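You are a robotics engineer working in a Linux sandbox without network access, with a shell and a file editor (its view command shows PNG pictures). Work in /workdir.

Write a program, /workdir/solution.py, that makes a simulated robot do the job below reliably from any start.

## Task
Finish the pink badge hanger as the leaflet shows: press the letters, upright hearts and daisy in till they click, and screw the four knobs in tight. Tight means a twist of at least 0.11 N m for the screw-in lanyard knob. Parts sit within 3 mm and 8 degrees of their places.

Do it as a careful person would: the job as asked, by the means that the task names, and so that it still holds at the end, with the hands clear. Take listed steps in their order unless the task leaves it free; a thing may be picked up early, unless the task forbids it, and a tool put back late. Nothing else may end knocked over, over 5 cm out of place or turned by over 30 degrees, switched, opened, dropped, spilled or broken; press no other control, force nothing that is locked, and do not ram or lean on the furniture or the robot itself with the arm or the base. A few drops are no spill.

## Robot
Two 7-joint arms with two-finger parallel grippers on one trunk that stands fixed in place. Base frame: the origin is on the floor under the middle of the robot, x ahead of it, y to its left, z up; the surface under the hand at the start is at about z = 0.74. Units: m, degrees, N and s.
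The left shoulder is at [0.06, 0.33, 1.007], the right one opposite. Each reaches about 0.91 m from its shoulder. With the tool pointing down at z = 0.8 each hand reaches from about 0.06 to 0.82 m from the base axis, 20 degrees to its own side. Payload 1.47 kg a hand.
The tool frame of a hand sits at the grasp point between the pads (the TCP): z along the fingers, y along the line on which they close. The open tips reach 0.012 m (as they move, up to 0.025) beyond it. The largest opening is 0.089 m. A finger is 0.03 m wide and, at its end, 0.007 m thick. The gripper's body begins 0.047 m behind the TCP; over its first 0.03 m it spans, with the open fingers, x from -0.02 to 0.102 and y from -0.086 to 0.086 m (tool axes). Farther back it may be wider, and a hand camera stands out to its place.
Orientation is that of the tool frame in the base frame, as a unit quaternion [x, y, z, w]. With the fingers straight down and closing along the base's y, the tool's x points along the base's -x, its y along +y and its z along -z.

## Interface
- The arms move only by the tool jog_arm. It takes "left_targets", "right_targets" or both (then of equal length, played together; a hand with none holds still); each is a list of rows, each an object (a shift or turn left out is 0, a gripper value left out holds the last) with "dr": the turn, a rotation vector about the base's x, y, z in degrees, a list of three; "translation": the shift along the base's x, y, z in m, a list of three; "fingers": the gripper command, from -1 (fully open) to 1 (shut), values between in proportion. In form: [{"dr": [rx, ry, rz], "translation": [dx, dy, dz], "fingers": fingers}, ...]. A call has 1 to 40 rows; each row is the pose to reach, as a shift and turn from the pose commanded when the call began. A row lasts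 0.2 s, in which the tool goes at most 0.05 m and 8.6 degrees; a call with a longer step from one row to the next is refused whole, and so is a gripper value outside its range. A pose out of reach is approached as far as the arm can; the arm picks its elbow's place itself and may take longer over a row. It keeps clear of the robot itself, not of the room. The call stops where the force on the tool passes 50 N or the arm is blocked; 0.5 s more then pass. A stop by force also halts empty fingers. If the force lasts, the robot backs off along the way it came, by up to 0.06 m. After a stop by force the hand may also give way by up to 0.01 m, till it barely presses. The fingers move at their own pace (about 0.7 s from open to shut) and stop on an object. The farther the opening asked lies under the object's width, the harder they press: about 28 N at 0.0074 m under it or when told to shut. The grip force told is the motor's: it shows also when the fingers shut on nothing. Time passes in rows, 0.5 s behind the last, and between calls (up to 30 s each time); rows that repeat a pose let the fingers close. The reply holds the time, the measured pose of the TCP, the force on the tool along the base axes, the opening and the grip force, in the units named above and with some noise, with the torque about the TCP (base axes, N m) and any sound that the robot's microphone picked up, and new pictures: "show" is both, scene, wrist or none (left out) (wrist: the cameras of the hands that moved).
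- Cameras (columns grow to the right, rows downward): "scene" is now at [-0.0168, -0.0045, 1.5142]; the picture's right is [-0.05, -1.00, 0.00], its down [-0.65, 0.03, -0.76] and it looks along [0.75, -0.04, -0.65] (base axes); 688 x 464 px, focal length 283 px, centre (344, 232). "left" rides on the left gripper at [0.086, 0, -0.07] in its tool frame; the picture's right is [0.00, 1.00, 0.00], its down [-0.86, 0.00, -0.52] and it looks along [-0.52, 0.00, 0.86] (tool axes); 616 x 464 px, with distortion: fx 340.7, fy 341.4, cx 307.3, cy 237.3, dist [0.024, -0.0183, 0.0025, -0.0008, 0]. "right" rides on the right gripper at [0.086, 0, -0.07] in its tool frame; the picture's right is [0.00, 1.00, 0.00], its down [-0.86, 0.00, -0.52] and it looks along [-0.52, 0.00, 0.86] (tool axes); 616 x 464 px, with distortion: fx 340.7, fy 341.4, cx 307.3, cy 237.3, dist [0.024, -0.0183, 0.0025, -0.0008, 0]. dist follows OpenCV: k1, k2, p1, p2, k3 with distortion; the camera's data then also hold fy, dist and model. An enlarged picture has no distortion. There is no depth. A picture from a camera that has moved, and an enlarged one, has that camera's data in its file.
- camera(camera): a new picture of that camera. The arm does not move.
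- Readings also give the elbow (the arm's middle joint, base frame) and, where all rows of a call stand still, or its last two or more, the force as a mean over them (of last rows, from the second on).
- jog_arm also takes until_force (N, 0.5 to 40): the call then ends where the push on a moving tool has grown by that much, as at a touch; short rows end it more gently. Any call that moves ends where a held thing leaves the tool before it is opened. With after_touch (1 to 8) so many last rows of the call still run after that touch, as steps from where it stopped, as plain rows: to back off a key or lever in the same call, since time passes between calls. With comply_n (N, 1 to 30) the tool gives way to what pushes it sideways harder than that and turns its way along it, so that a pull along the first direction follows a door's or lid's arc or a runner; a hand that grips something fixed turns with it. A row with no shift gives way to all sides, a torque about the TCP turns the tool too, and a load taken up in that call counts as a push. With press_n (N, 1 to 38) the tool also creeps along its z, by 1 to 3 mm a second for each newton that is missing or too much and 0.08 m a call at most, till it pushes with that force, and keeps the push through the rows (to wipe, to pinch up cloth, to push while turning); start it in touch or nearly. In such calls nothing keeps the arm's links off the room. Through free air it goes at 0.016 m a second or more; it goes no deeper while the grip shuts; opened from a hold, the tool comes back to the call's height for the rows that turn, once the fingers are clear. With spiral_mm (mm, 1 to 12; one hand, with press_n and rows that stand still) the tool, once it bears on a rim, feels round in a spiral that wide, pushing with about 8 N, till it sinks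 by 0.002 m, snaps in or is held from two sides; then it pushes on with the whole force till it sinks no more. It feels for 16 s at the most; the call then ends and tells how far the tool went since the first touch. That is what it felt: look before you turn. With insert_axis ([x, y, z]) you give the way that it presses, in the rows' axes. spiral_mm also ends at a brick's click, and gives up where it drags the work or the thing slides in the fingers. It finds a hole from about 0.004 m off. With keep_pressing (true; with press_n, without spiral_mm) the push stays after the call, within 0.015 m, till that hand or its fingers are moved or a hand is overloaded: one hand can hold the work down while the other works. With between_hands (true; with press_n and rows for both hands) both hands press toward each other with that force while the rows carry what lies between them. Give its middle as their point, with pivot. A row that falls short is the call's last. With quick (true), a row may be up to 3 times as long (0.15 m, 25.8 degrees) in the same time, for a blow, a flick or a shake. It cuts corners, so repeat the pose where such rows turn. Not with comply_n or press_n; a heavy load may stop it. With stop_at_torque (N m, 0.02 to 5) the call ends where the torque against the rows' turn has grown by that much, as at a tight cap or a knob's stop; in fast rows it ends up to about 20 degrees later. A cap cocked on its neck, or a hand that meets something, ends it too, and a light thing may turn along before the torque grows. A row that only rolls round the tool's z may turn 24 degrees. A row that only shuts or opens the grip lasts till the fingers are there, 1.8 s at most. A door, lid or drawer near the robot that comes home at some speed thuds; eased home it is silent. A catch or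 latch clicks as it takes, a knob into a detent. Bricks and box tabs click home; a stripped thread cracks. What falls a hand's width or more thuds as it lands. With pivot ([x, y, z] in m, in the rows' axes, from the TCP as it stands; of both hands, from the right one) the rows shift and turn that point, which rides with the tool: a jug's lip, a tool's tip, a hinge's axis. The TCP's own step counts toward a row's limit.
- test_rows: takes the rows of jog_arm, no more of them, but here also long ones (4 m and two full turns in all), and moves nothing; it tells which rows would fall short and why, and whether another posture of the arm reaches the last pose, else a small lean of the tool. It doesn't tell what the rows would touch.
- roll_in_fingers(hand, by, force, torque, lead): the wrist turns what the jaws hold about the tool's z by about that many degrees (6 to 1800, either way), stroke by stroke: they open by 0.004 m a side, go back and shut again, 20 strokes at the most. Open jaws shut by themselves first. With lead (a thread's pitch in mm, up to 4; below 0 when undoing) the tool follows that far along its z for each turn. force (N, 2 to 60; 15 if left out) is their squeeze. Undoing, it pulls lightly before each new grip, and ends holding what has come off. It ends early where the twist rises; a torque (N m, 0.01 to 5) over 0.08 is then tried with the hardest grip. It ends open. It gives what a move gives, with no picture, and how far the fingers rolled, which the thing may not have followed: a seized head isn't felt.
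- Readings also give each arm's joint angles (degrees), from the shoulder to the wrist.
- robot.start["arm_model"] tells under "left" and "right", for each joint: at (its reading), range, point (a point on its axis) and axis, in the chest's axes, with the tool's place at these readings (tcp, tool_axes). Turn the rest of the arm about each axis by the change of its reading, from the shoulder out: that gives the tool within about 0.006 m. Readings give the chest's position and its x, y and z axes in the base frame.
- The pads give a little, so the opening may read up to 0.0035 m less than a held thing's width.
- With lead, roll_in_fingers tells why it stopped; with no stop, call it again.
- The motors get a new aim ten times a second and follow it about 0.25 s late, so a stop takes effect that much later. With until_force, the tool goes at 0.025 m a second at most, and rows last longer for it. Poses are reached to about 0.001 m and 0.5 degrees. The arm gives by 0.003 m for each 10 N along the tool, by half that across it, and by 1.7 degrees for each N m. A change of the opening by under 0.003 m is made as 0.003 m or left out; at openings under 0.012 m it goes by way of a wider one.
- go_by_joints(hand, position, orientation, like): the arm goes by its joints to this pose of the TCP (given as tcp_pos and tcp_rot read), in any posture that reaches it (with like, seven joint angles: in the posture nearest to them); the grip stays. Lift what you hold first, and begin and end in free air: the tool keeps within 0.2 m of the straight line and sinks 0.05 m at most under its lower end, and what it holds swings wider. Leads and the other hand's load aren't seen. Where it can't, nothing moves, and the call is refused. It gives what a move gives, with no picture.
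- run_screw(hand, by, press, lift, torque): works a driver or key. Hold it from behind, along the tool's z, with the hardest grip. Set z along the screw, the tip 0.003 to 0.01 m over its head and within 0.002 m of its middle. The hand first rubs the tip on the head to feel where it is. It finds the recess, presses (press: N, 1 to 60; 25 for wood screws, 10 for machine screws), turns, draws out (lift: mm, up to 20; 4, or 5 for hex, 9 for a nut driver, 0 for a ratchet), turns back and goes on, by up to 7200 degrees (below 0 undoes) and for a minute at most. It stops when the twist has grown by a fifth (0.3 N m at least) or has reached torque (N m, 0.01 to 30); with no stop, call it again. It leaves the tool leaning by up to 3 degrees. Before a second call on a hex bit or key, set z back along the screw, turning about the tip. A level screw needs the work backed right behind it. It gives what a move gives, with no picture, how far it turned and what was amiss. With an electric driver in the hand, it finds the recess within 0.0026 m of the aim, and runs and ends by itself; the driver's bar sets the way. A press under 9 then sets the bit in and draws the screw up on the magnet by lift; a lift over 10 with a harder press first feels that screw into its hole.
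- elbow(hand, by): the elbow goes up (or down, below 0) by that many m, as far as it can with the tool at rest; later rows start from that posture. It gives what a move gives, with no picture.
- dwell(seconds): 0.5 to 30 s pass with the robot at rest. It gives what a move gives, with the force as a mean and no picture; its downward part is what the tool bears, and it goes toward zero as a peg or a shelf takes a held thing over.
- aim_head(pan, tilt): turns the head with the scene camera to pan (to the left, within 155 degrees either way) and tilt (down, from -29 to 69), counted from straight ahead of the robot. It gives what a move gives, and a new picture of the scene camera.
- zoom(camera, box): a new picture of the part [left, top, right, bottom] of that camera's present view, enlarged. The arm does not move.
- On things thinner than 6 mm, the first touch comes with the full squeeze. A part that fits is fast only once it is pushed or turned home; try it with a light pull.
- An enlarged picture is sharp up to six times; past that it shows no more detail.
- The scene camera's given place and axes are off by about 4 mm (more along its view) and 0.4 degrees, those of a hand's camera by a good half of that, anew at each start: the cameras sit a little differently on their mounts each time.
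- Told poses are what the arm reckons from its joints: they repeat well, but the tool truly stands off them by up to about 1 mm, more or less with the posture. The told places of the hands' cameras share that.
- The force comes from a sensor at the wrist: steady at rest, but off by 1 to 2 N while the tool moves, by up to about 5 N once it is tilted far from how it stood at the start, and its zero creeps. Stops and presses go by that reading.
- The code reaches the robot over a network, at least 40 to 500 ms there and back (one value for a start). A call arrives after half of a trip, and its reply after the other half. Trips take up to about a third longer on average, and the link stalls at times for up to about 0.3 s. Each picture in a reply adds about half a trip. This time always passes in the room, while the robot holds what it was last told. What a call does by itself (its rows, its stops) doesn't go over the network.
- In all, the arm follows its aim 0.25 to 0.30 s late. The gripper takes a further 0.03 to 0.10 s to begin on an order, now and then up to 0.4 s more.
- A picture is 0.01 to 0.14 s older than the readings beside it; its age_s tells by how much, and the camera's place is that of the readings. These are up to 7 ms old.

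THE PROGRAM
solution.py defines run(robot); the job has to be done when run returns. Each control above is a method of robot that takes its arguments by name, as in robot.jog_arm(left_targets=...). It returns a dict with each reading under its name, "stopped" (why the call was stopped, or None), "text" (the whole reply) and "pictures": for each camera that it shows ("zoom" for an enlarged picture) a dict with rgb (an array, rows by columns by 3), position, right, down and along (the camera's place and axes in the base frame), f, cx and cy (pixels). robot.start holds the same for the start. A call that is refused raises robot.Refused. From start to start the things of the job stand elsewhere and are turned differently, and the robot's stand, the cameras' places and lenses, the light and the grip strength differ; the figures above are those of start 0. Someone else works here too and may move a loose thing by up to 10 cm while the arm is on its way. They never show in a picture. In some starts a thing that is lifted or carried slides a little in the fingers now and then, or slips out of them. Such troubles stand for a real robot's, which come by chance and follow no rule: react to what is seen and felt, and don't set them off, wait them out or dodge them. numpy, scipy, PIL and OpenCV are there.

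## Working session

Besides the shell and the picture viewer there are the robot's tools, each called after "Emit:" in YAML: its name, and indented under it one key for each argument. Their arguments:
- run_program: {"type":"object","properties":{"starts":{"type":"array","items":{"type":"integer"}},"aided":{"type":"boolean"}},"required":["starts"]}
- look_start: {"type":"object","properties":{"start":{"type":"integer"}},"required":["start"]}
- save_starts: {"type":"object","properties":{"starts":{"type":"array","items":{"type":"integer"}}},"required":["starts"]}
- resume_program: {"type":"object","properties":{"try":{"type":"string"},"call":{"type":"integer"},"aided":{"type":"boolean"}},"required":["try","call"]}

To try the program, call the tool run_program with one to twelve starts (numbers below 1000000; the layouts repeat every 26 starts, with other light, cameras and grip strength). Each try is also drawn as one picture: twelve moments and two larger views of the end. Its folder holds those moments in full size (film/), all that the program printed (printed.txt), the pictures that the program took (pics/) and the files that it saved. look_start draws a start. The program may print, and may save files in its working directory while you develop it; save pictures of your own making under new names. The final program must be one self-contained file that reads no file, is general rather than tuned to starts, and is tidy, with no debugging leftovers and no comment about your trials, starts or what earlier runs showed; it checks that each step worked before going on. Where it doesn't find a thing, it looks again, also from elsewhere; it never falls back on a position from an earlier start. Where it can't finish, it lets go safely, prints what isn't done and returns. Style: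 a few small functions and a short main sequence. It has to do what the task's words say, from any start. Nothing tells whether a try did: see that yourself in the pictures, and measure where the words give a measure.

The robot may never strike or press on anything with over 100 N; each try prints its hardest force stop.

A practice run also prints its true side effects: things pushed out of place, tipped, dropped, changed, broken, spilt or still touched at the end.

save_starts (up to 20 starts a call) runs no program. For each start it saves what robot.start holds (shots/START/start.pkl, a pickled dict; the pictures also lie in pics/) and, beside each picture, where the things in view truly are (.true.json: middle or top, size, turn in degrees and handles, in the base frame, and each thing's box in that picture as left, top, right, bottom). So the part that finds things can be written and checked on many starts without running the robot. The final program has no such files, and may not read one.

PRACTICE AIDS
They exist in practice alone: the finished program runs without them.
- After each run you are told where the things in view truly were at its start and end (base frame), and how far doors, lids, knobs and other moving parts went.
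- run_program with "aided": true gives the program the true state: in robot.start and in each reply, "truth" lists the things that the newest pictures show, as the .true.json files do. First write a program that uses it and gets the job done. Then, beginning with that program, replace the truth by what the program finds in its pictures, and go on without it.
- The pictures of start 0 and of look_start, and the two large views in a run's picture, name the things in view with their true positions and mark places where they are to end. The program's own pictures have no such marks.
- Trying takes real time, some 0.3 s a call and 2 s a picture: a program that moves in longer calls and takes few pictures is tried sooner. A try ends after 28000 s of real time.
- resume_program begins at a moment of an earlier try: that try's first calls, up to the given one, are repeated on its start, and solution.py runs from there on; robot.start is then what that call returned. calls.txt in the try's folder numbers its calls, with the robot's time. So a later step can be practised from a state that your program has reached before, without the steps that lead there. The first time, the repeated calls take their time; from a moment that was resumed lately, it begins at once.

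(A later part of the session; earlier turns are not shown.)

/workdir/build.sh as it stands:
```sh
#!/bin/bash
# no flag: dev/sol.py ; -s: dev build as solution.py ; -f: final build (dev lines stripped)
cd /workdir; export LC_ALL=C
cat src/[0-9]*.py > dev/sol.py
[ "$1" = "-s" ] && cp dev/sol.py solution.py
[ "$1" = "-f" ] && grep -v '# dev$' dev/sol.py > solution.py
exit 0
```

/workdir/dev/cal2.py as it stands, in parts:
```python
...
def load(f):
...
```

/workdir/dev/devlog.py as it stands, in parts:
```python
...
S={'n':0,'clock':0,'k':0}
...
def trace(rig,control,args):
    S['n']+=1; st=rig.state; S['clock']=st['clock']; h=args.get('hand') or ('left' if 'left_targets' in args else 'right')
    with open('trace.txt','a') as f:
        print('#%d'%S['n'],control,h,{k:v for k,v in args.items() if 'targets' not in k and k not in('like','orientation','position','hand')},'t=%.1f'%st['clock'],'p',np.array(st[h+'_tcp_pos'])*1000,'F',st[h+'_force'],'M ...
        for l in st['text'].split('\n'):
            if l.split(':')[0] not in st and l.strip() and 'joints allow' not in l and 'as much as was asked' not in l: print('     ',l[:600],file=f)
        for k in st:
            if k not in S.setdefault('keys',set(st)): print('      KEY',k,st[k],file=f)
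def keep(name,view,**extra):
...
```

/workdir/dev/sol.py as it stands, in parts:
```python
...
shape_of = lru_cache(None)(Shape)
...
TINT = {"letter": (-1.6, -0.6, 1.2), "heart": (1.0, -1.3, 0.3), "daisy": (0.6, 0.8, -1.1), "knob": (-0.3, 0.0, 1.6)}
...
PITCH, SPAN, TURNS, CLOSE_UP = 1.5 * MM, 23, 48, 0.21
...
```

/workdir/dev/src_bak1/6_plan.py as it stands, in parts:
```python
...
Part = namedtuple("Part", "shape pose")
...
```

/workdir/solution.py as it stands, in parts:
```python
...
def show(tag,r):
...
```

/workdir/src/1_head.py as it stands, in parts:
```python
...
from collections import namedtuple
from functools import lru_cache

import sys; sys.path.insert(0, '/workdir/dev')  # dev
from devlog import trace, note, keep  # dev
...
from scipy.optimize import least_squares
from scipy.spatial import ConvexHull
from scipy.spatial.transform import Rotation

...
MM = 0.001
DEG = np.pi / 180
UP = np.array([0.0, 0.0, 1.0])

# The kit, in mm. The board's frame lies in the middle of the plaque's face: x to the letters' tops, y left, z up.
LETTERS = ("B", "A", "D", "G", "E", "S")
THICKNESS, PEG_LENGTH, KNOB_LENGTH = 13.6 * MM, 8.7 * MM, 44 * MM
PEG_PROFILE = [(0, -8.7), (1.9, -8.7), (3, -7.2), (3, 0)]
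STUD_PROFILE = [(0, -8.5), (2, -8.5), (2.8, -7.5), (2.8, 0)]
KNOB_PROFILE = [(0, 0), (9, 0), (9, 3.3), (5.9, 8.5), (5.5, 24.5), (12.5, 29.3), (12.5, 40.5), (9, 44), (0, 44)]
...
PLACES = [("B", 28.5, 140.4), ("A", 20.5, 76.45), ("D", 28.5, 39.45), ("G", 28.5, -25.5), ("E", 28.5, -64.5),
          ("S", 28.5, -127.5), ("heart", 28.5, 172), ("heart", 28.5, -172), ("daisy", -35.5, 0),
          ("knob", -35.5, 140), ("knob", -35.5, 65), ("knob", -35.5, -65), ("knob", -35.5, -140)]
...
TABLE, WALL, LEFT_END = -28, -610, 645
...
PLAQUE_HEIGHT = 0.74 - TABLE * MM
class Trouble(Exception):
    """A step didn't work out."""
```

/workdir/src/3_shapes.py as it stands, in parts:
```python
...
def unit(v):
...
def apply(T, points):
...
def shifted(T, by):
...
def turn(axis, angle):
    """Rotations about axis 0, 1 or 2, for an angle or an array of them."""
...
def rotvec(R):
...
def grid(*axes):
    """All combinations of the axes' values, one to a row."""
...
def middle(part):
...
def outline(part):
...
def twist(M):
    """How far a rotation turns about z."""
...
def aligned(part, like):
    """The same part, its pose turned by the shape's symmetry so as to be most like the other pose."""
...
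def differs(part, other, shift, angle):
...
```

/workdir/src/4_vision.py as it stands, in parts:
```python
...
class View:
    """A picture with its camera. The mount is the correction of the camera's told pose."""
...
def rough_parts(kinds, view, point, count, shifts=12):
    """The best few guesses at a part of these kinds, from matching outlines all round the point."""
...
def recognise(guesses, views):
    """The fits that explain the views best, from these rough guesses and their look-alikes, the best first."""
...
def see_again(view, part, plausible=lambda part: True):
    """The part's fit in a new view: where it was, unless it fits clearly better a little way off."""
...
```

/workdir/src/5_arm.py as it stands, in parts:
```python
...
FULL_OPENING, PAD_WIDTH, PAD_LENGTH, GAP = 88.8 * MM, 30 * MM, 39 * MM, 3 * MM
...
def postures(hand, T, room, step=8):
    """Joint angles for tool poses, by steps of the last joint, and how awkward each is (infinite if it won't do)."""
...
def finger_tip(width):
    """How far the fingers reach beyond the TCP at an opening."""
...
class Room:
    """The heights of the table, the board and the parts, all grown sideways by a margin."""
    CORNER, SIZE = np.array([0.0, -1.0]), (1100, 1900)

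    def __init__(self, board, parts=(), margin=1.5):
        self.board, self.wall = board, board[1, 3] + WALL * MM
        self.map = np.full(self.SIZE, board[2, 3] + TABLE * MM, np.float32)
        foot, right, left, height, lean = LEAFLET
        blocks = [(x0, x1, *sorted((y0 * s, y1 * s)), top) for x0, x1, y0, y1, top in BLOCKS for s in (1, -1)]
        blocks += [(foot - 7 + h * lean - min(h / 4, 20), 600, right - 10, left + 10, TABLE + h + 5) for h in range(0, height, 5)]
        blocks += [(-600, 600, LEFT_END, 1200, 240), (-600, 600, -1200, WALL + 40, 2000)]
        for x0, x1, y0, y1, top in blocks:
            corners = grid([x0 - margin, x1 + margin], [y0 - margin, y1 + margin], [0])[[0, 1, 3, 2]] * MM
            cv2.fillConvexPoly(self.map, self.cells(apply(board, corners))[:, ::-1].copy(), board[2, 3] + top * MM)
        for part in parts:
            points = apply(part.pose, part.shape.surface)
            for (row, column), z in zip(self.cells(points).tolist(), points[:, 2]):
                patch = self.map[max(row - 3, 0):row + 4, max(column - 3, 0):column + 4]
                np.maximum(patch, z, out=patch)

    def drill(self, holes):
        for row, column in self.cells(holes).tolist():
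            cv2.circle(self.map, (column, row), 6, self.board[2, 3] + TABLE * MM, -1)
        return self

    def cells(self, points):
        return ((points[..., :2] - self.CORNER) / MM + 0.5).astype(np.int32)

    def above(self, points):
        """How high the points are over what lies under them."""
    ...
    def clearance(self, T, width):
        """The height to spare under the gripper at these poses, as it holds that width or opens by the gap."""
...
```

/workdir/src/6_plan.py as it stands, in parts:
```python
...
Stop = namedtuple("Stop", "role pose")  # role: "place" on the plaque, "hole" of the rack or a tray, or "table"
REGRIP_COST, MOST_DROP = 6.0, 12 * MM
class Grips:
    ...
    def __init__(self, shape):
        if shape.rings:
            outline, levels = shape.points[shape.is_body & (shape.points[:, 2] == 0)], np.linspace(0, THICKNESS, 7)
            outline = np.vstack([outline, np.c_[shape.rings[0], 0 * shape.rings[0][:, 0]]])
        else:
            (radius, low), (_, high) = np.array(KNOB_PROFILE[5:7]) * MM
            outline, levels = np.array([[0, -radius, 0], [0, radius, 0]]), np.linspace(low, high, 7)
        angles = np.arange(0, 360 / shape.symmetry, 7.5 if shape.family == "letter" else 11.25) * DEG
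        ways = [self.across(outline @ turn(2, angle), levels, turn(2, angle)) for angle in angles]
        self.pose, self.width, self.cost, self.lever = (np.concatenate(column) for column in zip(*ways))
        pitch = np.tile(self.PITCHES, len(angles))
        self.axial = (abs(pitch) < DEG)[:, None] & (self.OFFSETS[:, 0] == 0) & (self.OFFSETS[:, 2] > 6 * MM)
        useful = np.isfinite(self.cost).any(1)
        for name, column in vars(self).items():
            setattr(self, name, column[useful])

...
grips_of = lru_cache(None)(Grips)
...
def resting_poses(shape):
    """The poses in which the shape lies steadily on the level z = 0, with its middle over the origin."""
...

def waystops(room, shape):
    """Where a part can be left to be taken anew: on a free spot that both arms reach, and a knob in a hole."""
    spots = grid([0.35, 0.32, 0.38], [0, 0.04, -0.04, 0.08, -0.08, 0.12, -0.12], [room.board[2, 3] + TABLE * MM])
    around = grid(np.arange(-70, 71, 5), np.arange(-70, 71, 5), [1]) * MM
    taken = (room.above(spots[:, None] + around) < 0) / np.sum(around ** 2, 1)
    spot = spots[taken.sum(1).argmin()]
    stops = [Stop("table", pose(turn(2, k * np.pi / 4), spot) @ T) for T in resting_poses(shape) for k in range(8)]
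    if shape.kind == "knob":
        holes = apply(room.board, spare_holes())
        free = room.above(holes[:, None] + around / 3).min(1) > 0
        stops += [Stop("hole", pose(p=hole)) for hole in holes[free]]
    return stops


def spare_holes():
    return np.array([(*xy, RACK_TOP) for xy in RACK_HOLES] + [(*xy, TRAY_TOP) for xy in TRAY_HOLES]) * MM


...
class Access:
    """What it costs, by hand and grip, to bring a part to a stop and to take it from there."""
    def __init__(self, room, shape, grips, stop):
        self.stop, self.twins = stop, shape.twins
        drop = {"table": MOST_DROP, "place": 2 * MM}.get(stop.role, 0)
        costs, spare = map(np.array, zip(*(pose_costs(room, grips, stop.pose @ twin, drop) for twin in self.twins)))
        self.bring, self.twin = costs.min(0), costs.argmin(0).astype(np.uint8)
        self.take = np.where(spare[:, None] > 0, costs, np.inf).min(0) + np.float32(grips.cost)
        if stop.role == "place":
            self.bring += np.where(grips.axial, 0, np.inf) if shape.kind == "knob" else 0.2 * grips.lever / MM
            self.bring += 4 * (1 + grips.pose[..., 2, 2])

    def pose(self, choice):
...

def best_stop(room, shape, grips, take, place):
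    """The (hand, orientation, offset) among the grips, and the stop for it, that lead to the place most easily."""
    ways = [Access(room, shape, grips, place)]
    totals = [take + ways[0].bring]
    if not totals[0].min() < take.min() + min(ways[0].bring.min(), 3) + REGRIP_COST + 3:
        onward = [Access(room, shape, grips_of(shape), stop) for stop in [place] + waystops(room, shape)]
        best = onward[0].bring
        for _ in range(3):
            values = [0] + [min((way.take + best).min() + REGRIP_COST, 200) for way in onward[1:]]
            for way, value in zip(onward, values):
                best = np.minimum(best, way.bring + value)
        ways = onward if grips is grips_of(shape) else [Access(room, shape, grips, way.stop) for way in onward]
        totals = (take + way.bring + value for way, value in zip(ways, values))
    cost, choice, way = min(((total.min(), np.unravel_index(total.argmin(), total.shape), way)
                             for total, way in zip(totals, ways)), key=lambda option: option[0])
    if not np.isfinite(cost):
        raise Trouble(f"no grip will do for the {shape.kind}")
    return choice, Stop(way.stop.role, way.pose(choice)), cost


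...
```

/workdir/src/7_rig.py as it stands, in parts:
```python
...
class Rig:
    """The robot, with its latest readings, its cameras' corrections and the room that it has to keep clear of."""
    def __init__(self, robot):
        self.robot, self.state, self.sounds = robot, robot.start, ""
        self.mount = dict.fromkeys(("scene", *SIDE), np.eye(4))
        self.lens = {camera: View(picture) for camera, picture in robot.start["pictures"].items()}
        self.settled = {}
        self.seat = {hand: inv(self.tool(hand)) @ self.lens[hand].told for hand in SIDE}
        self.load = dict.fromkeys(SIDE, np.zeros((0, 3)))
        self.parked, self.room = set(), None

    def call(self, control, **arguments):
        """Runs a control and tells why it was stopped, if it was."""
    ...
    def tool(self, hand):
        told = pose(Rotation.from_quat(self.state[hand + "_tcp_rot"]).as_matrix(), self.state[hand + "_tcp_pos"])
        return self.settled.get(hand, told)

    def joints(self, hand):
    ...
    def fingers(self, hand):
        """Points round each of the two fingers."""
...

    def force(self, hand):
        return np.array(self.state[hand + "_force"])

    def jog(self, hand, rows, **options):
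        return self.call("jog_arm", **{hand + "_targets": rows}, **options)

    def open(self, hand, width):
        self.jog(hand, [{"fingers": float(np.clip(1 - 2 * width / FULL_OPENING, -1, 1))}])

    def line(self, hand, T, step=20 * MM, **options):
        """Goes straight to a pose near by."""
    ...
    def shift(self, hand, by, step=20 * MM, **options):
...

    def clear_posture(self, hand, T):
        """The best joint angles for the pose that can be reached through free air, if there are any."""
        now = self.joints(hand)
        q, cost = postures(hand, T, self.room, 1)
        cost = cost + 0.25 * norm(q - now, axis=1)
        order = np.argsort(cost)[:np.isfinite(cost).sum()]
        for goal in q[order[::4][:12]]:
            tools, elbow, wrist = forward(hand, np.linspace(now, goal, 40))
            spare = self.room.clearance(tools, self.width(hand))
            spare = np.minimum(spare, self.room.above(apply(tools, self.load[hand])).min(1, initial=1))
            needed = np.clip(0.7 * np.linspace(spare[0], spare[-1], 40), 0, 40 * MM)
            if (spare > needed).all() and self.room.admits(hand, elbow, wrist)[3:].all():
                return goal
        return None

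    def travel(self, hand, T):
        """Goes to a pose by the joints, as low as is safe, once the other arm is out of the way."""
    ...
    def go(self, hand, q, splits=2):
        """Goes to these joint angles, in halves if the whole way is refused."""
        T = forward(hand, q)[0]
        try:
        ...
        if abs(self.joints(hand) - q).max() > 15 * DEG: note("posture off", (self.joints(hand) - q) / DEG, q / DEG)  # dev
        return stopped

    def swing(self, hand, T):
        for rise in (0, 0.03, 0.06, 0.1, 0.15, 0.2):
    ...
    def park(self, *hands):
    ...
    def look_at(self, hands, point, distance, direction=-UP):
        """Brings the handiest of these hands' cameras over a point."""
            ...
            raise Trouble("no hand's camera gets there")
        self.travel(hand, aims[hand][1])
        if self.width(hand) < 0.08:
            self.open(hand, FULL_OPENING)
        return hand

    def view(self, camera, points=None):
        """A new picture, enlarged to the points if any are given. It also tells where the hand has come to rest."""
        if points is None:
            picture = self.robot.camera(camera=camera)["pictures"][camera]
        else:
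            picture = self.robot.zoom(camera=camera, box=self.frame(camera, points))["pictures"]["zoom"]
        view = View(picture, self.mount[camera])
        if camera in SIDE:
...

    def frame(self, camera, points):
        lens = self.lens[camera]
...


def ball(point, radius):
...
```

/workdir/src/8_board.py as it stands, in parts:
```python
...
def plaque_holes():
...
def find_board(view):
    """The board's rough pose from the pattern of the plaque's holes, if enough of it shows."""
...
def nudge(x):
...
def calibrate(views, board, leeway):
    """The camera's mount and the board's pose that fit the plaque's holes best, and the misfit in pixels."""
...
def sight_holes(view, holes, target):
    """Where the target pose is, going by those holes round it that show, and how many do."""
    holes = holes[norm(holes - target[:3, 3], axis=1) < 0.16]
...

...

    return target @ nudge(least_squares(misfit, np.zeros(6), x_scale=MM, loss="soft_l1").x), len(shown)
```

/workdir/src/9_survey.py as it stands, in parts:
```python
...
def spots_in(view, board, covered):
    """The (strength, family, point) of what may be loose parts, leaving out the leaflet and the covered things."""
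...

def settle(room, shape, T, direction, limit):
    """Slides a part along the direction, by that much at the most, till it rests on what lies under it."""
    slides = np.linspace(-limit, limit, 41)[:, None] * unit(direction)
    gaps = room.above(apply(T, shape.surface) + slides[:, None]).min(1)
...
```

```bash
cd /workdir
python - <<'E'
def sub(f,a,b):
    s=open(f).read(); assert s.count(a)==1,(f,a,s.count(a)); open(f,'w').write(s.replace(a,b))
f='src/7_rig.py'
sub(f,'''        self.robot, self.state, self.sounds = robot, robot.start, ""
''','''        self.robot, self.state, self.heard = robot, robot.start, ""
''')
sub(f,'''        self.settled = {}
        self.seat''','''        self.seat''')
sub(f,'''        self.settled = {}
        trace(''','''        self.heard += str(self.state.get("heard", ""))
        trace(''')
sub(f,'''        told = pose(Rotation.from_quat(self.state[hand + "_tcp_rot"]).as_matrix(), self.state[hand + "_tcp_pos"])
        return self.settled.get(hand, told)''','''        return pose(Rotation.from_quat(self.state[hand + "_tcp_rot"]).as_matrix(), self.state[hand + "_tcp_pos"])''')
sub(f,'''    def force(self, hand):
        return np.array(self.state[hand + "_force"])

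''','')
sub(f,'''"""Goes to these joint angles, in halves if the whole way is refused."""''','''"""Goes to these joint angles, in halves if the whole way is refused, and comes to rest there."""''')
sub(f,'''        return stopped

    def swing''','''        return stopped or self.call("dwell", seconds=0.5)

    def swing''')
s=open(f).read(); a=s.index('    def view(self'); b=s.index('    def frame(')
s=s[:a]+'''    def view(self, camera, points=None):
        """A new picture, enlarged to the points if any are given."""
        if points is None:
            return View(self.robot.camera(camera=camera)["pictures"][camera], self.mount[camera])
        return View(self.robot.zoom(camera=camera, box=self.frame(camera, points))["pictures"]["zoom"], self.mount[camera])

'''+s[b:]
open(f,'w').write(s)
sub(f,'''    def clear_posture(''','''    def press(self, hand, force):
        """Pushes along the fingers, giving way sideways. The push stays till it is eased off by a smaller one."""
        return self.jog(hand, [{}] * 12, press_n=force, comply_n=2)

    def clear_posture(''')
sub(f,'''        self.travel(hand, aims[hand][1])
        if self.width(hand) < 0.08:
            self.open(hand, FULL_OPENING)
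        return hand''','''        self.travel(hand, aims[hand][1])
        self.open(hand, FULL_OPENING)
        return hand''')
sub(f,'''    def open(self, hand, width):
        self.jog(hand, [{"fingers": float(np.clip(1 - 2 * width / FULL_OPENING, -1, 1))}])''','''    def open(self, hand, width):
        if abs(width - self.width(hand)) > MM:
            self.jog(hand, [{"fingers": float(np.clip(1 - 2 * width / FULL_OPENING, -1, 1))}])''')
# room: no drill
f='src/5_arm.py'
s=open(f).read(); a=s.index('    def drill('); b=s.index('    def cells('); s=s[:a]+s[b:]
s=s.replace('def __init__(self, board, parts=(), margin=1.5):','def __init__(self, board, parts):').replace('CORNER, SIZE = np.array([0.0, -1.0]), (1100, 1900)','CORNER, SIZE, MARGIN = np.array([0.0, -1.0]), (1100, 1900), np.array([-1.5, 1.5])')
s=s.replace('grid([x0 - margin, x1 + margin], [y0 - margin, y1 + margin], [0])','grid([x0, x1] + self.MARGIN, [y0, y1] + self.MARGIN, [0])')
open(f,'w').write(s)
f='src/9_survey.py'
s=open(f).read(); s=s[:s.index('\n\ndef settle(')]; open(f,'w').write(s)
f='src/8_board.py'
sub(f,'''"""Where the target pose is, going by those holes round it that show, and how many do."""''','''"""Where the target pose is, going by those holes round it that show."""''')
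sub(f,'''    return target @ nudge(least_squares(misfit, np.zeros(6), x_scale=MM, loss="soft_l1").x), len(shown)''','''    note("  holes shown", len(shown), keep("holes", view))  # dev
    return target @ nudge(least_squares(misfit, np.zeros(6), x_scale=MM, loss="soft_l1").x)''')
# planner
f='src/6_plan.py'
sub(f,'''        pitch = np.tile(self.PITCHES, len(angles))
        self.axial = (abs(pitch) < DEG)[:, None] & (self.OFFSETS[:, 0] == 0) & (self.OFFSETS[:, 2] > 6 * MM)
''','')
sub(f,'''            self.bring += np.where(grips.axial, 0, np.inf) if shape.kind == "knob" else 0.2 * grips.lever / MM
            self.bring += 4 * (1 + grips.pose[..., 2, 2])''','''            self.bring += 0.2 * grips.lever / MM + 4 * (1 + grips.pose[..., 2, 2])''')
s=open(f).read(); a=s.index('def waystops('); b=s.index('def spare_holes')
s=s[:a]+'''def free_spot(room):
    """The freest spot on the table that both arms reach well."""
    spots = grid([0.35, 0.32, 0.38], [0, 0.04, -0.04, 0.08, -0.08, 0.12, -0.12], [room.board[2, 3] + TABLE * MM])
    around = grid(np.arange(-70, 71, 5), np.arange(-70, 71, 5), [1]) * MM
    return spots[np.sum((room.above(spots[:, None] + around) < 0) / np.sum(around ** 2, 1), 1).argmin()]


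def waystops(room, shape):
    """Where a part can be left to be taken anew: on the free spot, and a knob also in a spare hole."""
    spot = free_spot(room)
    stops = [Stop("table", pose(turn(2, k * np.pi / 4), spot) @ T) for T in resting_poses(shape) for k in range(8)]
    if shape.kind == "knob":
        holes = apply(room.board, spare_holes())
        free = room.above(holes[:, None] + grid(np.arange(-24, 25, 3), np.arange(-24, 25, 3), [1]) * MM).min(1) > 0
        stops += [Stop("hole", pose(p=hole)) for hole in holes[free]]
    return stops


'''+s[b:]
s=s[:s.index('def best_stop(')]+'''def best_stop(room, shape, grips, take, place, detour):
    """The (hand, orientation, offset) among the grips, and the stop for it, that lead to the place most easily."""
    ways = [Access(room, shape, grips, place)]
    totals = [take + ways[0].bring]
    if detour or not totals[0].min() < take.min() + min(ways[0].bring.min(), 3) + REGRIP_COST + 3:
        onward = [Access(room, shape, grips_of(shape), stop) for stop in [place] + waystops(room, shape)]
        best = onward[0].bring
        for _ in range(3):
            values = [0] + [min((way.take + best).min() + REGRIP_COST, 200) for way in onward[1:]]
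            for way, value in zip(onward, values):
                best = np.minimum(best, way.bring + value)
        values[0] = np.inf if detour else 0
        ways = onward if grips is grips_of(shape) else [Access(room, shape, grips, way.stop) for way in onward]
        totals = (take + way.bring + value for way, value in zip(ways, values))
    cost, choice, way = min(((total.min(), np.unravel_index(total.argmin(), total.shape), way)
                             for total, way in zip(totals, ways)), key=lambda option: option[0])
    note("  best stop", way.stop.role, cost, way.stop.pose[:3, 3], way.stop.pose[2, 2])  # dev
    if not np.isfinite(cost):
        raise NoGrip(f"no grip will do for the {shape.kind}")
    return choice, Stop(way.stop.role, way.pose(choice))


def plan_move(room, part, place, detour, whim):
    """The hand, its pose and opening on the part, and the stop to take it to. With a whim, other grips get a chance."""
    grips = grips_of(part.shape)
    source = Access(room, part.shape, grips, Stop("source", part.pose))
    take = source.take + np.float32(RANDOM.uniform(0, whim, source.take.shape))
    choice, stop = best_stop(room, part.shape, grips, take, place, detour)
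    grip = source.twins[source.twin[choice]] @ grips.pose[choice[1:]]
    stop = Stop(stop.role, stop.pose @ grips.pose[choice[1:]] @ inv(grip))
    return list(SIDE)[choice[0]], grip, grips.width[choice[1:]], stop


def plan_onward(room, hand, held, width, place, detour):
    """The best stop for a part as it now sits in the hand."""
    grip = SimpleNamespace(pose=inv(held.pose)[None, None], width=np.full((1, 1), width), cost=np.zeros((1, 1)), lever=0)
    take = np.where(np.array(list(SIDE)) == hand, 0, np.inf)[:, None, None]
    return best_stop(room, held.shape, grip, take, place, detour)[1]
'''
open(f,'w').write(s)
f='src/1_head.py'
sub(f,'from functools import lru_cache\n','from functools import lru_cache\nfrom types import SimpleNamespace\n')
sub(f,'UP = np.array([0.0, 0.0, 1.0])\n','UP = np.array([0.0, 0.0, 1.0])\nRANDOM = np.random.default_rng(0)\n')
sub(f,'''    """A step didn't work out."""
''','''    """A step didn't work out."""


class NoGrip(Trouble):
    """The fingers can't get at a part."""
''')
E
cat > src/9a_job.py <<'E'


# ---------------------------------------------------------------- the workplace

class Bench:
    """What is known of the board and of the parts, loose or fixed."""

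    def __init__(self, rig):
        self.rig, self.loose, self.fixed = rig, [], []
        self.board = self.locate_board()
        self.furnish()
        self.calibrate_cameras()

    def furnish(self, without=None):
        self.rig.room = Room(self.board, [part for part in self.loose + self.fixed if part is not without])
        return self.rig.room

    def board_views(self):
        rig = self.rig
        yield from (rig.lens[hand] for hand in ("right", "left"))
        for y in (0, -0.25, 0.25):
            yield rig.view("scene", grid([0.35, 0.8], [y - 0.3, y + 0.3], [PLAQUE_HEIGHT]))
        for hand, by in (("right", -0.1), ("left", -0.2), ("right", 0.1)):
            rig.shift(hand, np.array([0, by, 0]))
            yield rig.view(hand)

    def locate_board(self):
        for view in self.board_views():
            board = find_board(view)
            if board is not None:
                return board
        raise Trouble("the plaque isn't to be seen")

    def calibrate_cameras(self):
        """Looks at the plaque from three sides with each hand, then with the head."""
        rig, boards = self.rig, []
        for hand in ("right", "left"):
            point, views = apply(self.board, np.array([[0.01, 0.1 * (hand == "left"), 0]]))[0], []
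            for direction in ([0.5, 0, -1], [0, -0.6 * SIDE[hand], -1], [-0.3, 0, -1]):
                views.append(rig.view(rig.look_at([hand], point, 0.28, np.array(direction))))
            rig.mount[hand], board, misfit = calibrate(views, self.board, 0.02)
            note("calibrated", hand, rig.mount[hand][:3, 3] / MM, board[:3, 3] / MM, misfit)  # dev
            boards.append(board)
        self.board = pose(Rotation.from_matrix(np.array(boards)[:, :3, :3]).mean().as_matrix(), np.mean(boards, 0)[:3, 3])
        self.furnish()
        rig.park(*SIDE)
        rig.mount["scene"] = calibrate([rig.view("scene", apply(self.board, 1.2 * plaque_holes()))], self.board, 1e-4)[0]

    def places(self):
        return [Part(shape_of(kind), self.board @ pose(p=np.array([x, y, 0]) * MM)) for kind, x, y in PLACES]

    def missing(self, family, parts=None):
        """The kinds of that family that aren't among the parts, or else among all that are known."""
        kinds = [kind for kind, _, _ in PLACES if shape_of(kind).family == family]
        for part in self.loose + self.fixed if parts is None else parts:
            if part.shape.kind in kinds:
                kinds.remove(part.shape.kind)
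        return kinds

    def forget(self, part):
        """Strikes out what was known of the part, and of any other that was thought to lie there."""
        self.loose = [other for other in self.loose if norm(middle(part) - middle(other)) > 12 * MM
                      and not (other.shape is part.shape and part.shape.family == "letter")]

    def note(self, part, fixed=False):
        self.forget(part)
        (self.fixed if fixed else self.loose).append(part)
        self.furnish()

    def spots(self, view, *hands):
        covered = [finger for hand in hands for finger in self.rig.fingers(hand)]
        return spots_in(view, self.board, covered + [outline(part) for part in self.fixed])

    def identify(self, hand, kinds, point):
        """Looks at the point from above and from the sides, till it is clear what lies there and how."""
        rig, views, fits, direction = self.rig, [], [], -UP
        for turned in (0, 2.4, 0):
            views.append(rig.view(rig.look_at([hand], point, CLOSE_UP, direction), ball(point, 0.048)))
            fits = recognise([f.part for f in fits[:4]] + rough_parts(kinds, views[-1], point, 10), views)
            best = fits[0]
            rival = max([f.merit for f in fits if differs(f.part, best.part, 5 * MM, 12 * DEG)] + [0])
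            note("  found", best.part.shape.kind, "merit", best.merit, "rival", rival, "share", best.share, middle(best.part) / MM, "tilt", np.arccos(best.part.pose[2, 2]) / DEG, keep("close", views[-1], parts=[best.part]))  # dev
            if best.share < 0.3 or (views[1:] and best.merit > rival + 8):
                break
            point = middle(best.part) if best.share > 0.6 else point
            side = np.arctan(np.tan(np.arctan2(*best.part.pose[1::-1, 2]))) + turned + RANDOM.normal(0, 0.3)
            direction = np.array([0.7 * np.cos(side), 0.7 * np.sin(side), -1])
        new = all(norm(middle(best.part) - middle(other)) > 12 * MM for other in self.fixed)
        return best.part if best.share > 0.45 and best.merit > 0 and new else None

    def inspect(self, family, point):
        """Looks closely for a part of that family at or near the point, and notes it."""
        kinds = self.missing(family, self.fixed) if family == "letter" else [family]
        hand = self.rig.look_at(SIDE, point, CLOSE_UP)
        view = self.rig.view(hand)
        spots = [(norm(spot - point) / 0.12 - strength, spot) for strength, sort, spot in self.spots(view, hand)
                 if sort == family and self.is_new(spot, 0.02)]
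        note("inspect", family, hand, point, keep("wide", view), np.sort([s for s, p in spots])[:3])  # dev
        for rank, spot in sorted(spots + [(0.05, point)], key=lambda spot: spot[0])[:3]:
            part = self.identify(hand, kinds, spot) if rank < 0.7 else None
            if part:
                return self.note(part)

    def is_new(self, point, distance):
        return all(norm(point - middle(part)) > distance for part in self.loose)

    def survey(self):
        """Finds the loose parts with the head's camera, and takes a close look at those that are new."""
        rig, spots = self.rig, []
        rig.park(*SIDE)
        for side in (-1, 1):
            view = rig.view("scene", apply(self.board, grid([-0.3, 0.3], [-0.03 * side, 0.54 * side], [-0.02])))
            spots += [spot for spot in self.spots(view, *SIDE) if (spot[2][1] - self.board[1, 3]) * side > -0.01]
            keep("head", view)  # dev
        self.loose = [part for part in self.loose
                      if any(family == part.shape.family and norm(point - middle(part)) < 0.04 for _, family, point in spots)]
        self.furnish()
        self.follow_up(spots, 4)
        note("surveyed", [part.shape.kind for part in self.loose])  # dev

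    def follow_up(self, spots, rounds):
        """Inspects the strongest spots, from left to right, till nothing is missing or little hope is left."""
        spots = sorted(spots, key=lambda spot: -spot[0])
        for _ in range(rounds):
            spots = [spot for spot in spots if self.is_new(spot[2], 0.036)]
            batch = [spot for family in TINT for spot in [s for s in spots if s[1] == family][:len(self.missing(family))]]
            spots = [spot for spot in spots if not any(spot is other for other in batch)]
            for _, family, point in sorted(batch, key=lambda spot: -spot[2][1]):
                if self.missing(family) and self.is_new(point, 0.03):
                    with suppress(Trouble):
                        self.inspect(family, point)

    def sweep(self, point):
        """Searches round a point with a hand's camera."""
        hand = self.rig.look_at(SIDE, point, 0.3)
        self.follow_up(self.spots(self.rig.view(hand), hand), 1)

    def find(self, place):
        """The nearest loose part for a place. If none is known, the head looks for one, and then the hands do."""
        points = apply(self.board, grid([-0.15, 0.13], [0, 0.22, -0.22, 0.44, -0.44], [-0.02]))
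        searches = [self.survey] + [partial(self.sweep, point) for point in points]
        while not any(part.shape is place.shape for part in self.loose):
            if not searches:
                raise Lost(f"no {place.shape.kind} is to be seen")
            with suppress(Trouble):
                searches.pop(0)()
        return min((part for part in self.loose if part.shape is place.shape), key=lambda part: gap(part, place))


def gap(part, other):
    return KDTree(outline(part)).query(outline(other))[0].min()
E
cat > src/9b_hands.py <<'E'


# ---------------------------------------------------------------- moving a part

def way_in(tool):
    """The most upward direction in which the pads slide clear of what is between them."""
    return unit(UP - tool[2, 1] * tool[:3, 1])


def over(tool, part, width):
    """The tool's pose drawn back till its fingertips are well clear of the part."""
    up = way_in(tool)
    tips = apply(tool, grid([-PAD_WIDTH / 2, PAD_WIDTH / 2], [0], [finger_tip(width)]))
    return shifted(tool, up * (np.max(outline(part) @ up) - np.min(tips @ up) + 22 * MM))


def look_down(rig, hand, part):
    """The part as the hand's camera sees it now, if it is still about there."""
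    view = rig.view(hand, ball(middle(part), 0.04))
    seen = see_again(view, part)
    note("  see", part.shape.kind, hand, "share", seen.share, "moved", (middle(seen.part) - middle(part)) / MM, rotvec(seen.part.pose @ inv(part.pose)) / DEG, keep("down", view, parts=[seen.part]))  # dev
    if seen.share < 0.35:
        raise Trouble(f"the {part.shape.kind} isn't where it was")
    return seen.part


def reach_for(bench, part, hand, grip, width):
    """Brings the open fingers round the part. Gives the part as it was seen from close by."""
    rig = bench.rig
    bench.furnish()
    rig.open(hand, width + 2 * GAP)
    rig.travel(hand, over(part.pose @ grip, part, width))
    seen = look_down(rig, hand, part)
    if differs(seen, part, 6 * MM, 10 * DEG):
        raise Trouble(f"the {part.shape.kind} lies differently now")
    tool = seen.pose @ grip
    up = way_in(tool)
    tool = shifted(tool, up * np.clip(-bench.furnish(without=part).clearance(tool, width), 0, 2 * MM))
    rig.line(hand, over(tool, seen, width))
    if rig.line(hand, tool, 3 * MM, until_force=5):
        note("  touched", (rig.tool(hand) - tool)[:3, 3] / MM)  # dev
        if norm((rig.tool(hand) - tool)[:3, 3]) > 3 * MM:
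            raise Trouble(f"the fingers met something at the {part.shape.kind}")
        rig.shift(hand, 1.5 * MM * up)
    return seen


def pick(bench, part, hand, grip, width):
    """Takes the part up. Gives it in the tool's frame."""
    rig = bench.rig
    seen = reach_for(bench, part, hand, grip, width)
    rig.open(hand, 0)
    held = Part(part.shape, inv(rig.tool(hand)) @ seen.pose)
    note("  shut", (rig.width(hand) - width) / MM, rig.state[hand + "_force"], "off", held.pose[:3, 3] / MM - inv(grip)[:3, 3] / MM)  # dev
    bench.forget(part)
    rig.load[hand] = outline(held)
    if rig.shift(hand, 0.035 * UP, 4 * MM, until_force=12):
        raise Trouble(f"the {part.shape.kind} didn't come up")
    return held


def see_held(rig, hand, held):
    """Measures how the part sits in the fingers."""
    if rig.width(hand) < 5 * MM:
        raise Trouble(f"the {held.shape.kind} isn't in the fingers")
    tool = rig.tool(hand)
    part = Part(held.shape, tool @ held.pose)

    def between_pads(part):
        across = apply(inv(tool), outline(part))[:, 1]
        return across.min() < 3 * MM - rig.width(hand) / 2 and across.max() > rig.width(hand) / 2 - 3 * MM

    view = rig.view(hand, ball(middle(part), 0.04))
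    seen = see_again(view, part, between_pads)
    note("  held", seen.share, "shift", (middle(seen.part) - middle(part)) @ tool[:3, :3] / MM, "turn", rotvec(seen.part.pose @ inv(part.pose)) @ tool[:3, :3] / DEG, keep("held", view, parts=[seen.part]))  # dev
    held = Part(held.shape, inv(tool) @ seen.part.pose)
    rig.load[hand] = outline(held)
    return held


def insert(bench, hand, held, stop):
    """Lowers the pegs into their holes, feeling round if they land beside them. Tells whether they went in."""
    rig = bench.rig
    holes = apply(bench.board, plaque_holes() if stop.role == "place" else spare_holes())
    target = Part(held.shape, sight_holes(rig.view(hand), holes, stop.pose))
    home = aligned(target, rig.tool(hand) @ held.pose).pose @ inv(held.pose)
    enough = THREAD_START + MM if held.shape.kind == "knob" else 4.5 * MM

    def left():
        return rig.tool(hand)[2, 3] - home[2, 3]

    rig.line(hand, shifted(home, 12 * MM * UP), 5 * MM)
    rig.line(hand, shifted(home, -MM * UP), 0.8 * MM, until_force=3)
    note("  holes", (target.pose - stop.pose)[:3, 3] / MM, "touch", (rig.tool(hand) - home)[:3, 3] / MM)  # dev
    if enough < left() < PEG_LENGTH - 2 * MM:
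        rig.line(hand, shifted(home, -MM * UP), 0.5 * MM, until_force=7)
        note("  pushed", (rig.tool(hand) - home)[:3, 3] / MM)  # dev
    if enough < left() < PEG_LENGTH + 2.5 * MM:
        rig.jog(hand, [{}] * 2, press_n=9, spiral_mm=3, insert_axis=[0, 0, -1])
        note("  spiral", (rig.tool(hand) - home)[:3, 3] / MM, rig.state["stopped"])  # dev
    return left() < enough


def let_go(bench, hand, held):
    """Opens the fingers and draws them back. Gives the part where it was left."""
    rig = bench.rig
    part, width = Part(held.shape, rig.tool(hand) @ held.pose), rig.width(hand) + 2 * GAP + MM
    rig.open(hand, width)
    rig.load[hand] = NOTHING
    rig.line(hand, over(rig.tool(hand), part, width), 8 * MM)
    return part


def set_down(bench, hand, held, stop):
    """Lays the part on the table, or lets it go just over it where the fingers can't get lower."""
    rig = bench.rig
    tool = stop.pose @ inv(held.pose)
    tool = shifted(tool, UP * max(-rig.room.clearance(tool, rig.width(hand)), 0.5 * MM))
    rig.travel(hand, shifted(tool, 0.025 * UP))
    rig.line(hand, tool, 2 * MM, until_force=3)
    bench.inspect(held.shape.family, middle(let_go(bench, hand, held)))


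def move(bench, part, place, detour=False, whim=0):
    """Takes a part into its holes, or else to where a better grip can be had. Plans anew if it slides in the fingers."""
    rig, goal, misses = bench.rig, Stop("place", place.pose), 0
    hand, grip, width, stop = plan_move(bench.furnish(without=part), part, goal, detour, whim)
    note("MOVE", part.shape.kind, hand, "to", stop.role, "pick z", (part.pose @ grip)[:3, 2], "put z", (stop.pose @ grip)[:3, 2], "w", width / MM)  # dev
    held, planned = pick(bench, part, hand, grip, width), Part(part.shape, inv(grip))
    for _ in range(8):
        held = see_held(rig, hand, held)
        if misses == 2 or differs(held, planned, 4 * MM, 6 * DEG):
            planned, stop = held, plan_onward(rig.room, hand, held, rig.width(hand), goal, detour or misses >= 2)
        if stop.role == "table":
            return set_down(bench, hand, held, stop)
        hover = shifted(stop.pose, 22 * MM * UP)
        if differs(Part(held.shape, hover), Part(held.shape, rig.tool(hand) @ held.pose), 8 * MM, 8 * DEG):
            rig.travel(hand, hover @ inv(held.pose))
        elif insert(bench, hand, held, stop):
            return bench.note(look_down(rig, hand, let_go(bench, hand, held)))
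        else:
            misses += 1
            rig.shift(hand, 14 * MM * UP, 4 * MM)
    raise Trouble(f"the {part.shape.kind} wouldn't go in")


# ---------------------------------------------------------------- fastening a part

def is_seated(part, place, turn_allowed):
    """Whether the part stands in the place's holes, turned by no more than is allowed."""
    T = inv(place.pose) @ aligned(part, place.pose).pose
    height, lean = (THREAD_START + 2 * MM, 15 * DEG) if part.shape.kind == "knob" else (5.5 * MM, 8 * DEG)
    note("  seat?", T[:3, 3] / MM, "lean", np.arccos(T[2, 2]) / DEG, "twist", twist(T) / DEG) if norm(T[:3, 3]) < 0.02 else None  # dev
    return norm(T[:2, 3]) < 4 * MM and T[2, 3] < height and T[2, 2] > np.cos(lean) and abs(twist(T)) < turn_allowed


def from_above(rig, part, yaws, height):
    """The handiest hand, and its grip straight down on the part at one of these turns, with the TCP that high."""
    grips = pose(turn(2, yaws) @ turn(0, np.pi), height * UP)
    costs = {hand: (cost + 0.25 * norm(q - rig.joints(hand), axis=-1)).min(1) + 3 * (hand in rig.parked)
             for hand in SIDE for q, cost in [postures(hand, part.pose @ grips, rig.room)]}
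    hand = min(costs, key=lambda hand: costs[hand].min())
    return hand, grips[costs[hand].argmin()]


def press_home(bench, place, clicks):
    """Presses over the pegs with the fingertips till more clicks than that have been heard. Tells whether they have."""
    rig, span = bench.rig, np.ptp(place.shape.pegs, axis=0)
    width = max(norm(span) - 7 * MM, 0)
    yaws = np.arctan2(span[1], span[0]) + np.array([0.5, -0.5]) * np.pi if span.any() else np.arange(8) * np.pi / 4
    hand, grip = from_above(rig, place, yaws, THICKNESS + finger_tip(width))
    tool = place.pose @ grip
    rig.travel(hand, shifted(tool, 0.025 * UP))
    rig.open(hand, width)
    rig.line(hand, shifted(tool, -2 * MM * UP), 2 * MM, until_force=3)
    note("  fingertips at", (rig.tool(hand) - tool)[:3, 3] / MM, hand)  # dev
    for force in (24, 31, 37):
        rig.press(hand, force)
        note("  pressed", force, (rig.tool(hand) - tool)[:3, 3] / MM, rig.state[hand + "_force"], rig.state.get("heard"))  # dev
        if rig.heard.count("snap") > clicks:
            break
    rig.press(hand, 1)
    note("  eased", (rig.tool(hand) - tool)[:3, 3] / MM, rig.state[hand + "_force"])  # dev
    rig.shift(hand, 0.03 * UP, 8 * MM)
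    return rig.heard.count("snap") > clicks


def screw_home(bench, part, place):
    """Rolls the knob down till the twist says that it is tight, and looks whether it is down on the plaque."""
    rig, width = bench.rig, 2 * KNOB_PROFILE[5][0] * MM
    upright = Part(part.shape, pose(place.pose[:3, :3], part.pose[:3, 3]))
    hand, grip = from_above(rig, upright, np.arange(8) * np.pi / 4, 25 * MM + finger_tip(width))
    tool = upright.pose @ grip
    rig.open(hand, width + 4 * GAP)
    rig.travel(hand, over(tool, upright, width))
    seen = look_down(rig, hand, part)
    target = sight_holes(rig.view(hand), apply(bench.board, plaque_holes()), place.pose)  # dev
    note("  knob foot", (seen.pose - place.pose)[:3, 3] / MM, "holes", (target - place.pose)[:3, 3] / MM)  # dev
    tool = pose(place.pose[:3, :3], seen.pose[:3, 3]) @ grip
    rig.line(hand, over(tool, upright, width))
    if not is_seated(seen, place, np.pi) or rig.line(hand, tool, 3 * MM, until_force=5):
        raise Trouble("the fingers don't get round the knob")
    tight = False
    for _ in range(4):
        stopped = rig.call("roll_in_fingers", hand=hand, by=1440, lead=THREAD_PITCH / MM, torque=TIGHT)
        note("  rolled", rig.state.get("fingers rolled"), stopped, (rig.tool(hand) - tool)[:3, 3] / MM, rig.state.get("heard"))  # dev
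        tight = "rose to the torque" in str(stopped) and rig.state["fingers rolled"] < 20
        if tight:
            break
    seen = look_down(rig, hand, let_go(bench, hand, Part(part.shape, inv(grip))))
    note("  knob ends", (seen.pose - place.pose)[:3, 3] / MM, tight)  # dev
    if not tight or seen.pose[2, 3] - place.pose[2, 3] > 2.5 * MM:
        raise Trouble("the knob isn't down tight")
E
cat > src/9c_main.py <<'E'


# ---------------------------------------------------------------- the job

def free_hands(bench):
    """Lays down what a hand still holds and lifts the hands clear. Gives the point under a hand that held something."""
    rig, point = bench.rig, None
    for hand in set(SIDE) - rig.parked:
        if len(rig.load[hand]):
            if rig.width(hand) > 5 * MM and not rig.shift(hand, 0.06 * UP, 4 * MM, until_force=8):
                spot = free_spot(rig.room)
                rig.shift(hand, (spot - rig.tool(hand)[:3, 3]) * [1, 1, 0])
                rig.shift(hand, (spot - rig.tool(hand)[:3, 3]) * UP, 5 * MM, until_force=3)
            point = apply(rig.tool(hand), rig.load[hand]).mean(0) * [1, 1, 0] + (bench.board[2, 3] - 0.01) * UP
            rig.open(hand, rig.width(hand) + 2 * GAP)
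            rig.load[hand] = NOTHING
        if rig.room.clearance(rig.tool(hand), rig.width(hand)) < 0.04:
            rig.shift(hand, 0.05 * way_in(rig.tool(hand)), 8 * MM)
    return point


def recover(bench, part, everywhere):
    """Frees the hands and finds out what has become of the part, and if asked, of the others."""
    with suppress(Trouble):
        point = free_hands(bench)
        bench.forget(part)
        bench.furnish()
        bench.inspect(part.shape.family, middle(part) if point is None else point)
        if everywhere:
            bench.survey()


def clear_away(bench, part):
    """Lays a part that is in the way aside."""
    move(bench, part, next(place for place in bench.places() if place.shape is part.shape), detour=True)


def install(bench, place):
    """Brings a part to the place and fastens it, looking again after each mishap. Tells whether that worked."""
    clicks, mishaps, hemmed_in, stuck = bench.rig.heard.count("snap"), 0, False, False
    for tries in range(MOST_TRIES):
        part = bench.find(place)
        others = [other for other in bench.loose if other is not part]
        blockers = [other for other in others if gap(other, place) < 0.015 or (hemmed_in and gap(other, part) < 0.05)]
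        try:
            if blockers:
                part, hemmed_in = blockers[RANDOM.integers(len(blockers))], False
                clear_away(bench, part)
            elif stuck or not is_seated(part, place, (3 + tries / 4) * DEG):
                stuck = False
                move(bench, part, place, whim=2 * mishaps)
            elif place.shape.kind == "knob":
                screw_home(bench, part, place)
                return True
            elif press_home(bench, place, clicks):
                return True
            else:
                stuck = True
                raise Trouble("no click was heard")
        except Trouble as trouble:
            print(f"{place.shape.kind}: {trouble}; looking again")
            note("TROUBLE", trouble)  # dev
            mishaps, hemmed_in = mishaps + 1, isinstance(trouble, NoGrip)
            recover(bench, part, everywhere=mishaps % 3 == 0)
    return False


def run(robot):
    rig = Rig(robot)
    bench = Bench(rig)
    for place in bench.places():
        try:
            done = install(bench, place)
        except Lost as trouble:
            note("LOST", trouble)  # dev
            done = False
        note("=== DONE" if done else "=== FAILED", place.shape.kind)  # dev
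        if done:
            bench.note(place, fixed=True)
        else:
            print("not done:", place.shape.kind)
    rig.park(*SIDE)
    note("heard", rig.heard, "cpu", __import__("time").process_time())  # dev
E
python - <<'E'
def sub(f,a,b):
    s=open(f).read(); assert s.count(a)==1,(f,a,s.count(a)); open(f,'w').write(s.replace(a,b))
f='/workdir/src/1_head.py'
sub(f,'from functools import lru_cache\n','from contextlib import suppress\nfrom functools import lru_cache, partial\n')
sub(f,'import ConvexHull\n','import ConvexHull, KDTree\n')
sub(f,'THICKNESS, PEG_LENGTH, KNOB_LENGTH = 13.6 * MM, 8.7 * MM, 44 * MM\n','THICKNESS, PEG_LENGTH, THREAD_START, THREAD_PITCH = 13.6 * MM, 8.7 * MM, 6 * MM, 1 * MM\nTIGHT = 0.17  # N m: safely over the 0.11 that is asked for\nMOST_TRIES = 16\n')
sub(f,'RANDOM = np','NOTHING = np.zeros((0, 3))\nRANDOM = np')
open(f,'a').write('''

class Lost(Trouble):
    """A part is nowhere to be seen."""
''')
sub('/workdir/src/7_rig.py','dict.fromkeys(SIDE, np.zeros((0, 3)))','dict.fromkeys(SIDE, NOTHING)')
sub('/workdir/dev/devlog.py',"if k not in S.setdefault('keys',set(st)):","if k not in S.setdefault('keys',set(st)) and 'mean force' not in k and 'stopped in' not in k and 'joints allow' not in k:")
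E
./build.sh -s; python -m pyflakes solution.py 2>&1 | head; python -c "import solution"
```

```text
python3.13: No module named pyflakes
```

```bash
cd /workdir; sed -i 's/def note(self, part/def record(self, part/; s/self\.note(/self.record(/; s/bench\.note(/bench.record(/' src/9*.py
cat >> dev/devlog.py <<'E'
    
_trace=trace
def trace(rig,control,args):
    _trace(rig,control,args)
    if S['clock']>LIMIT: raise RuntimeError('dev time limit')
LIMIT=2300
E
./build.sh -s; python -c "import solution"
```

```text
(no output)
```

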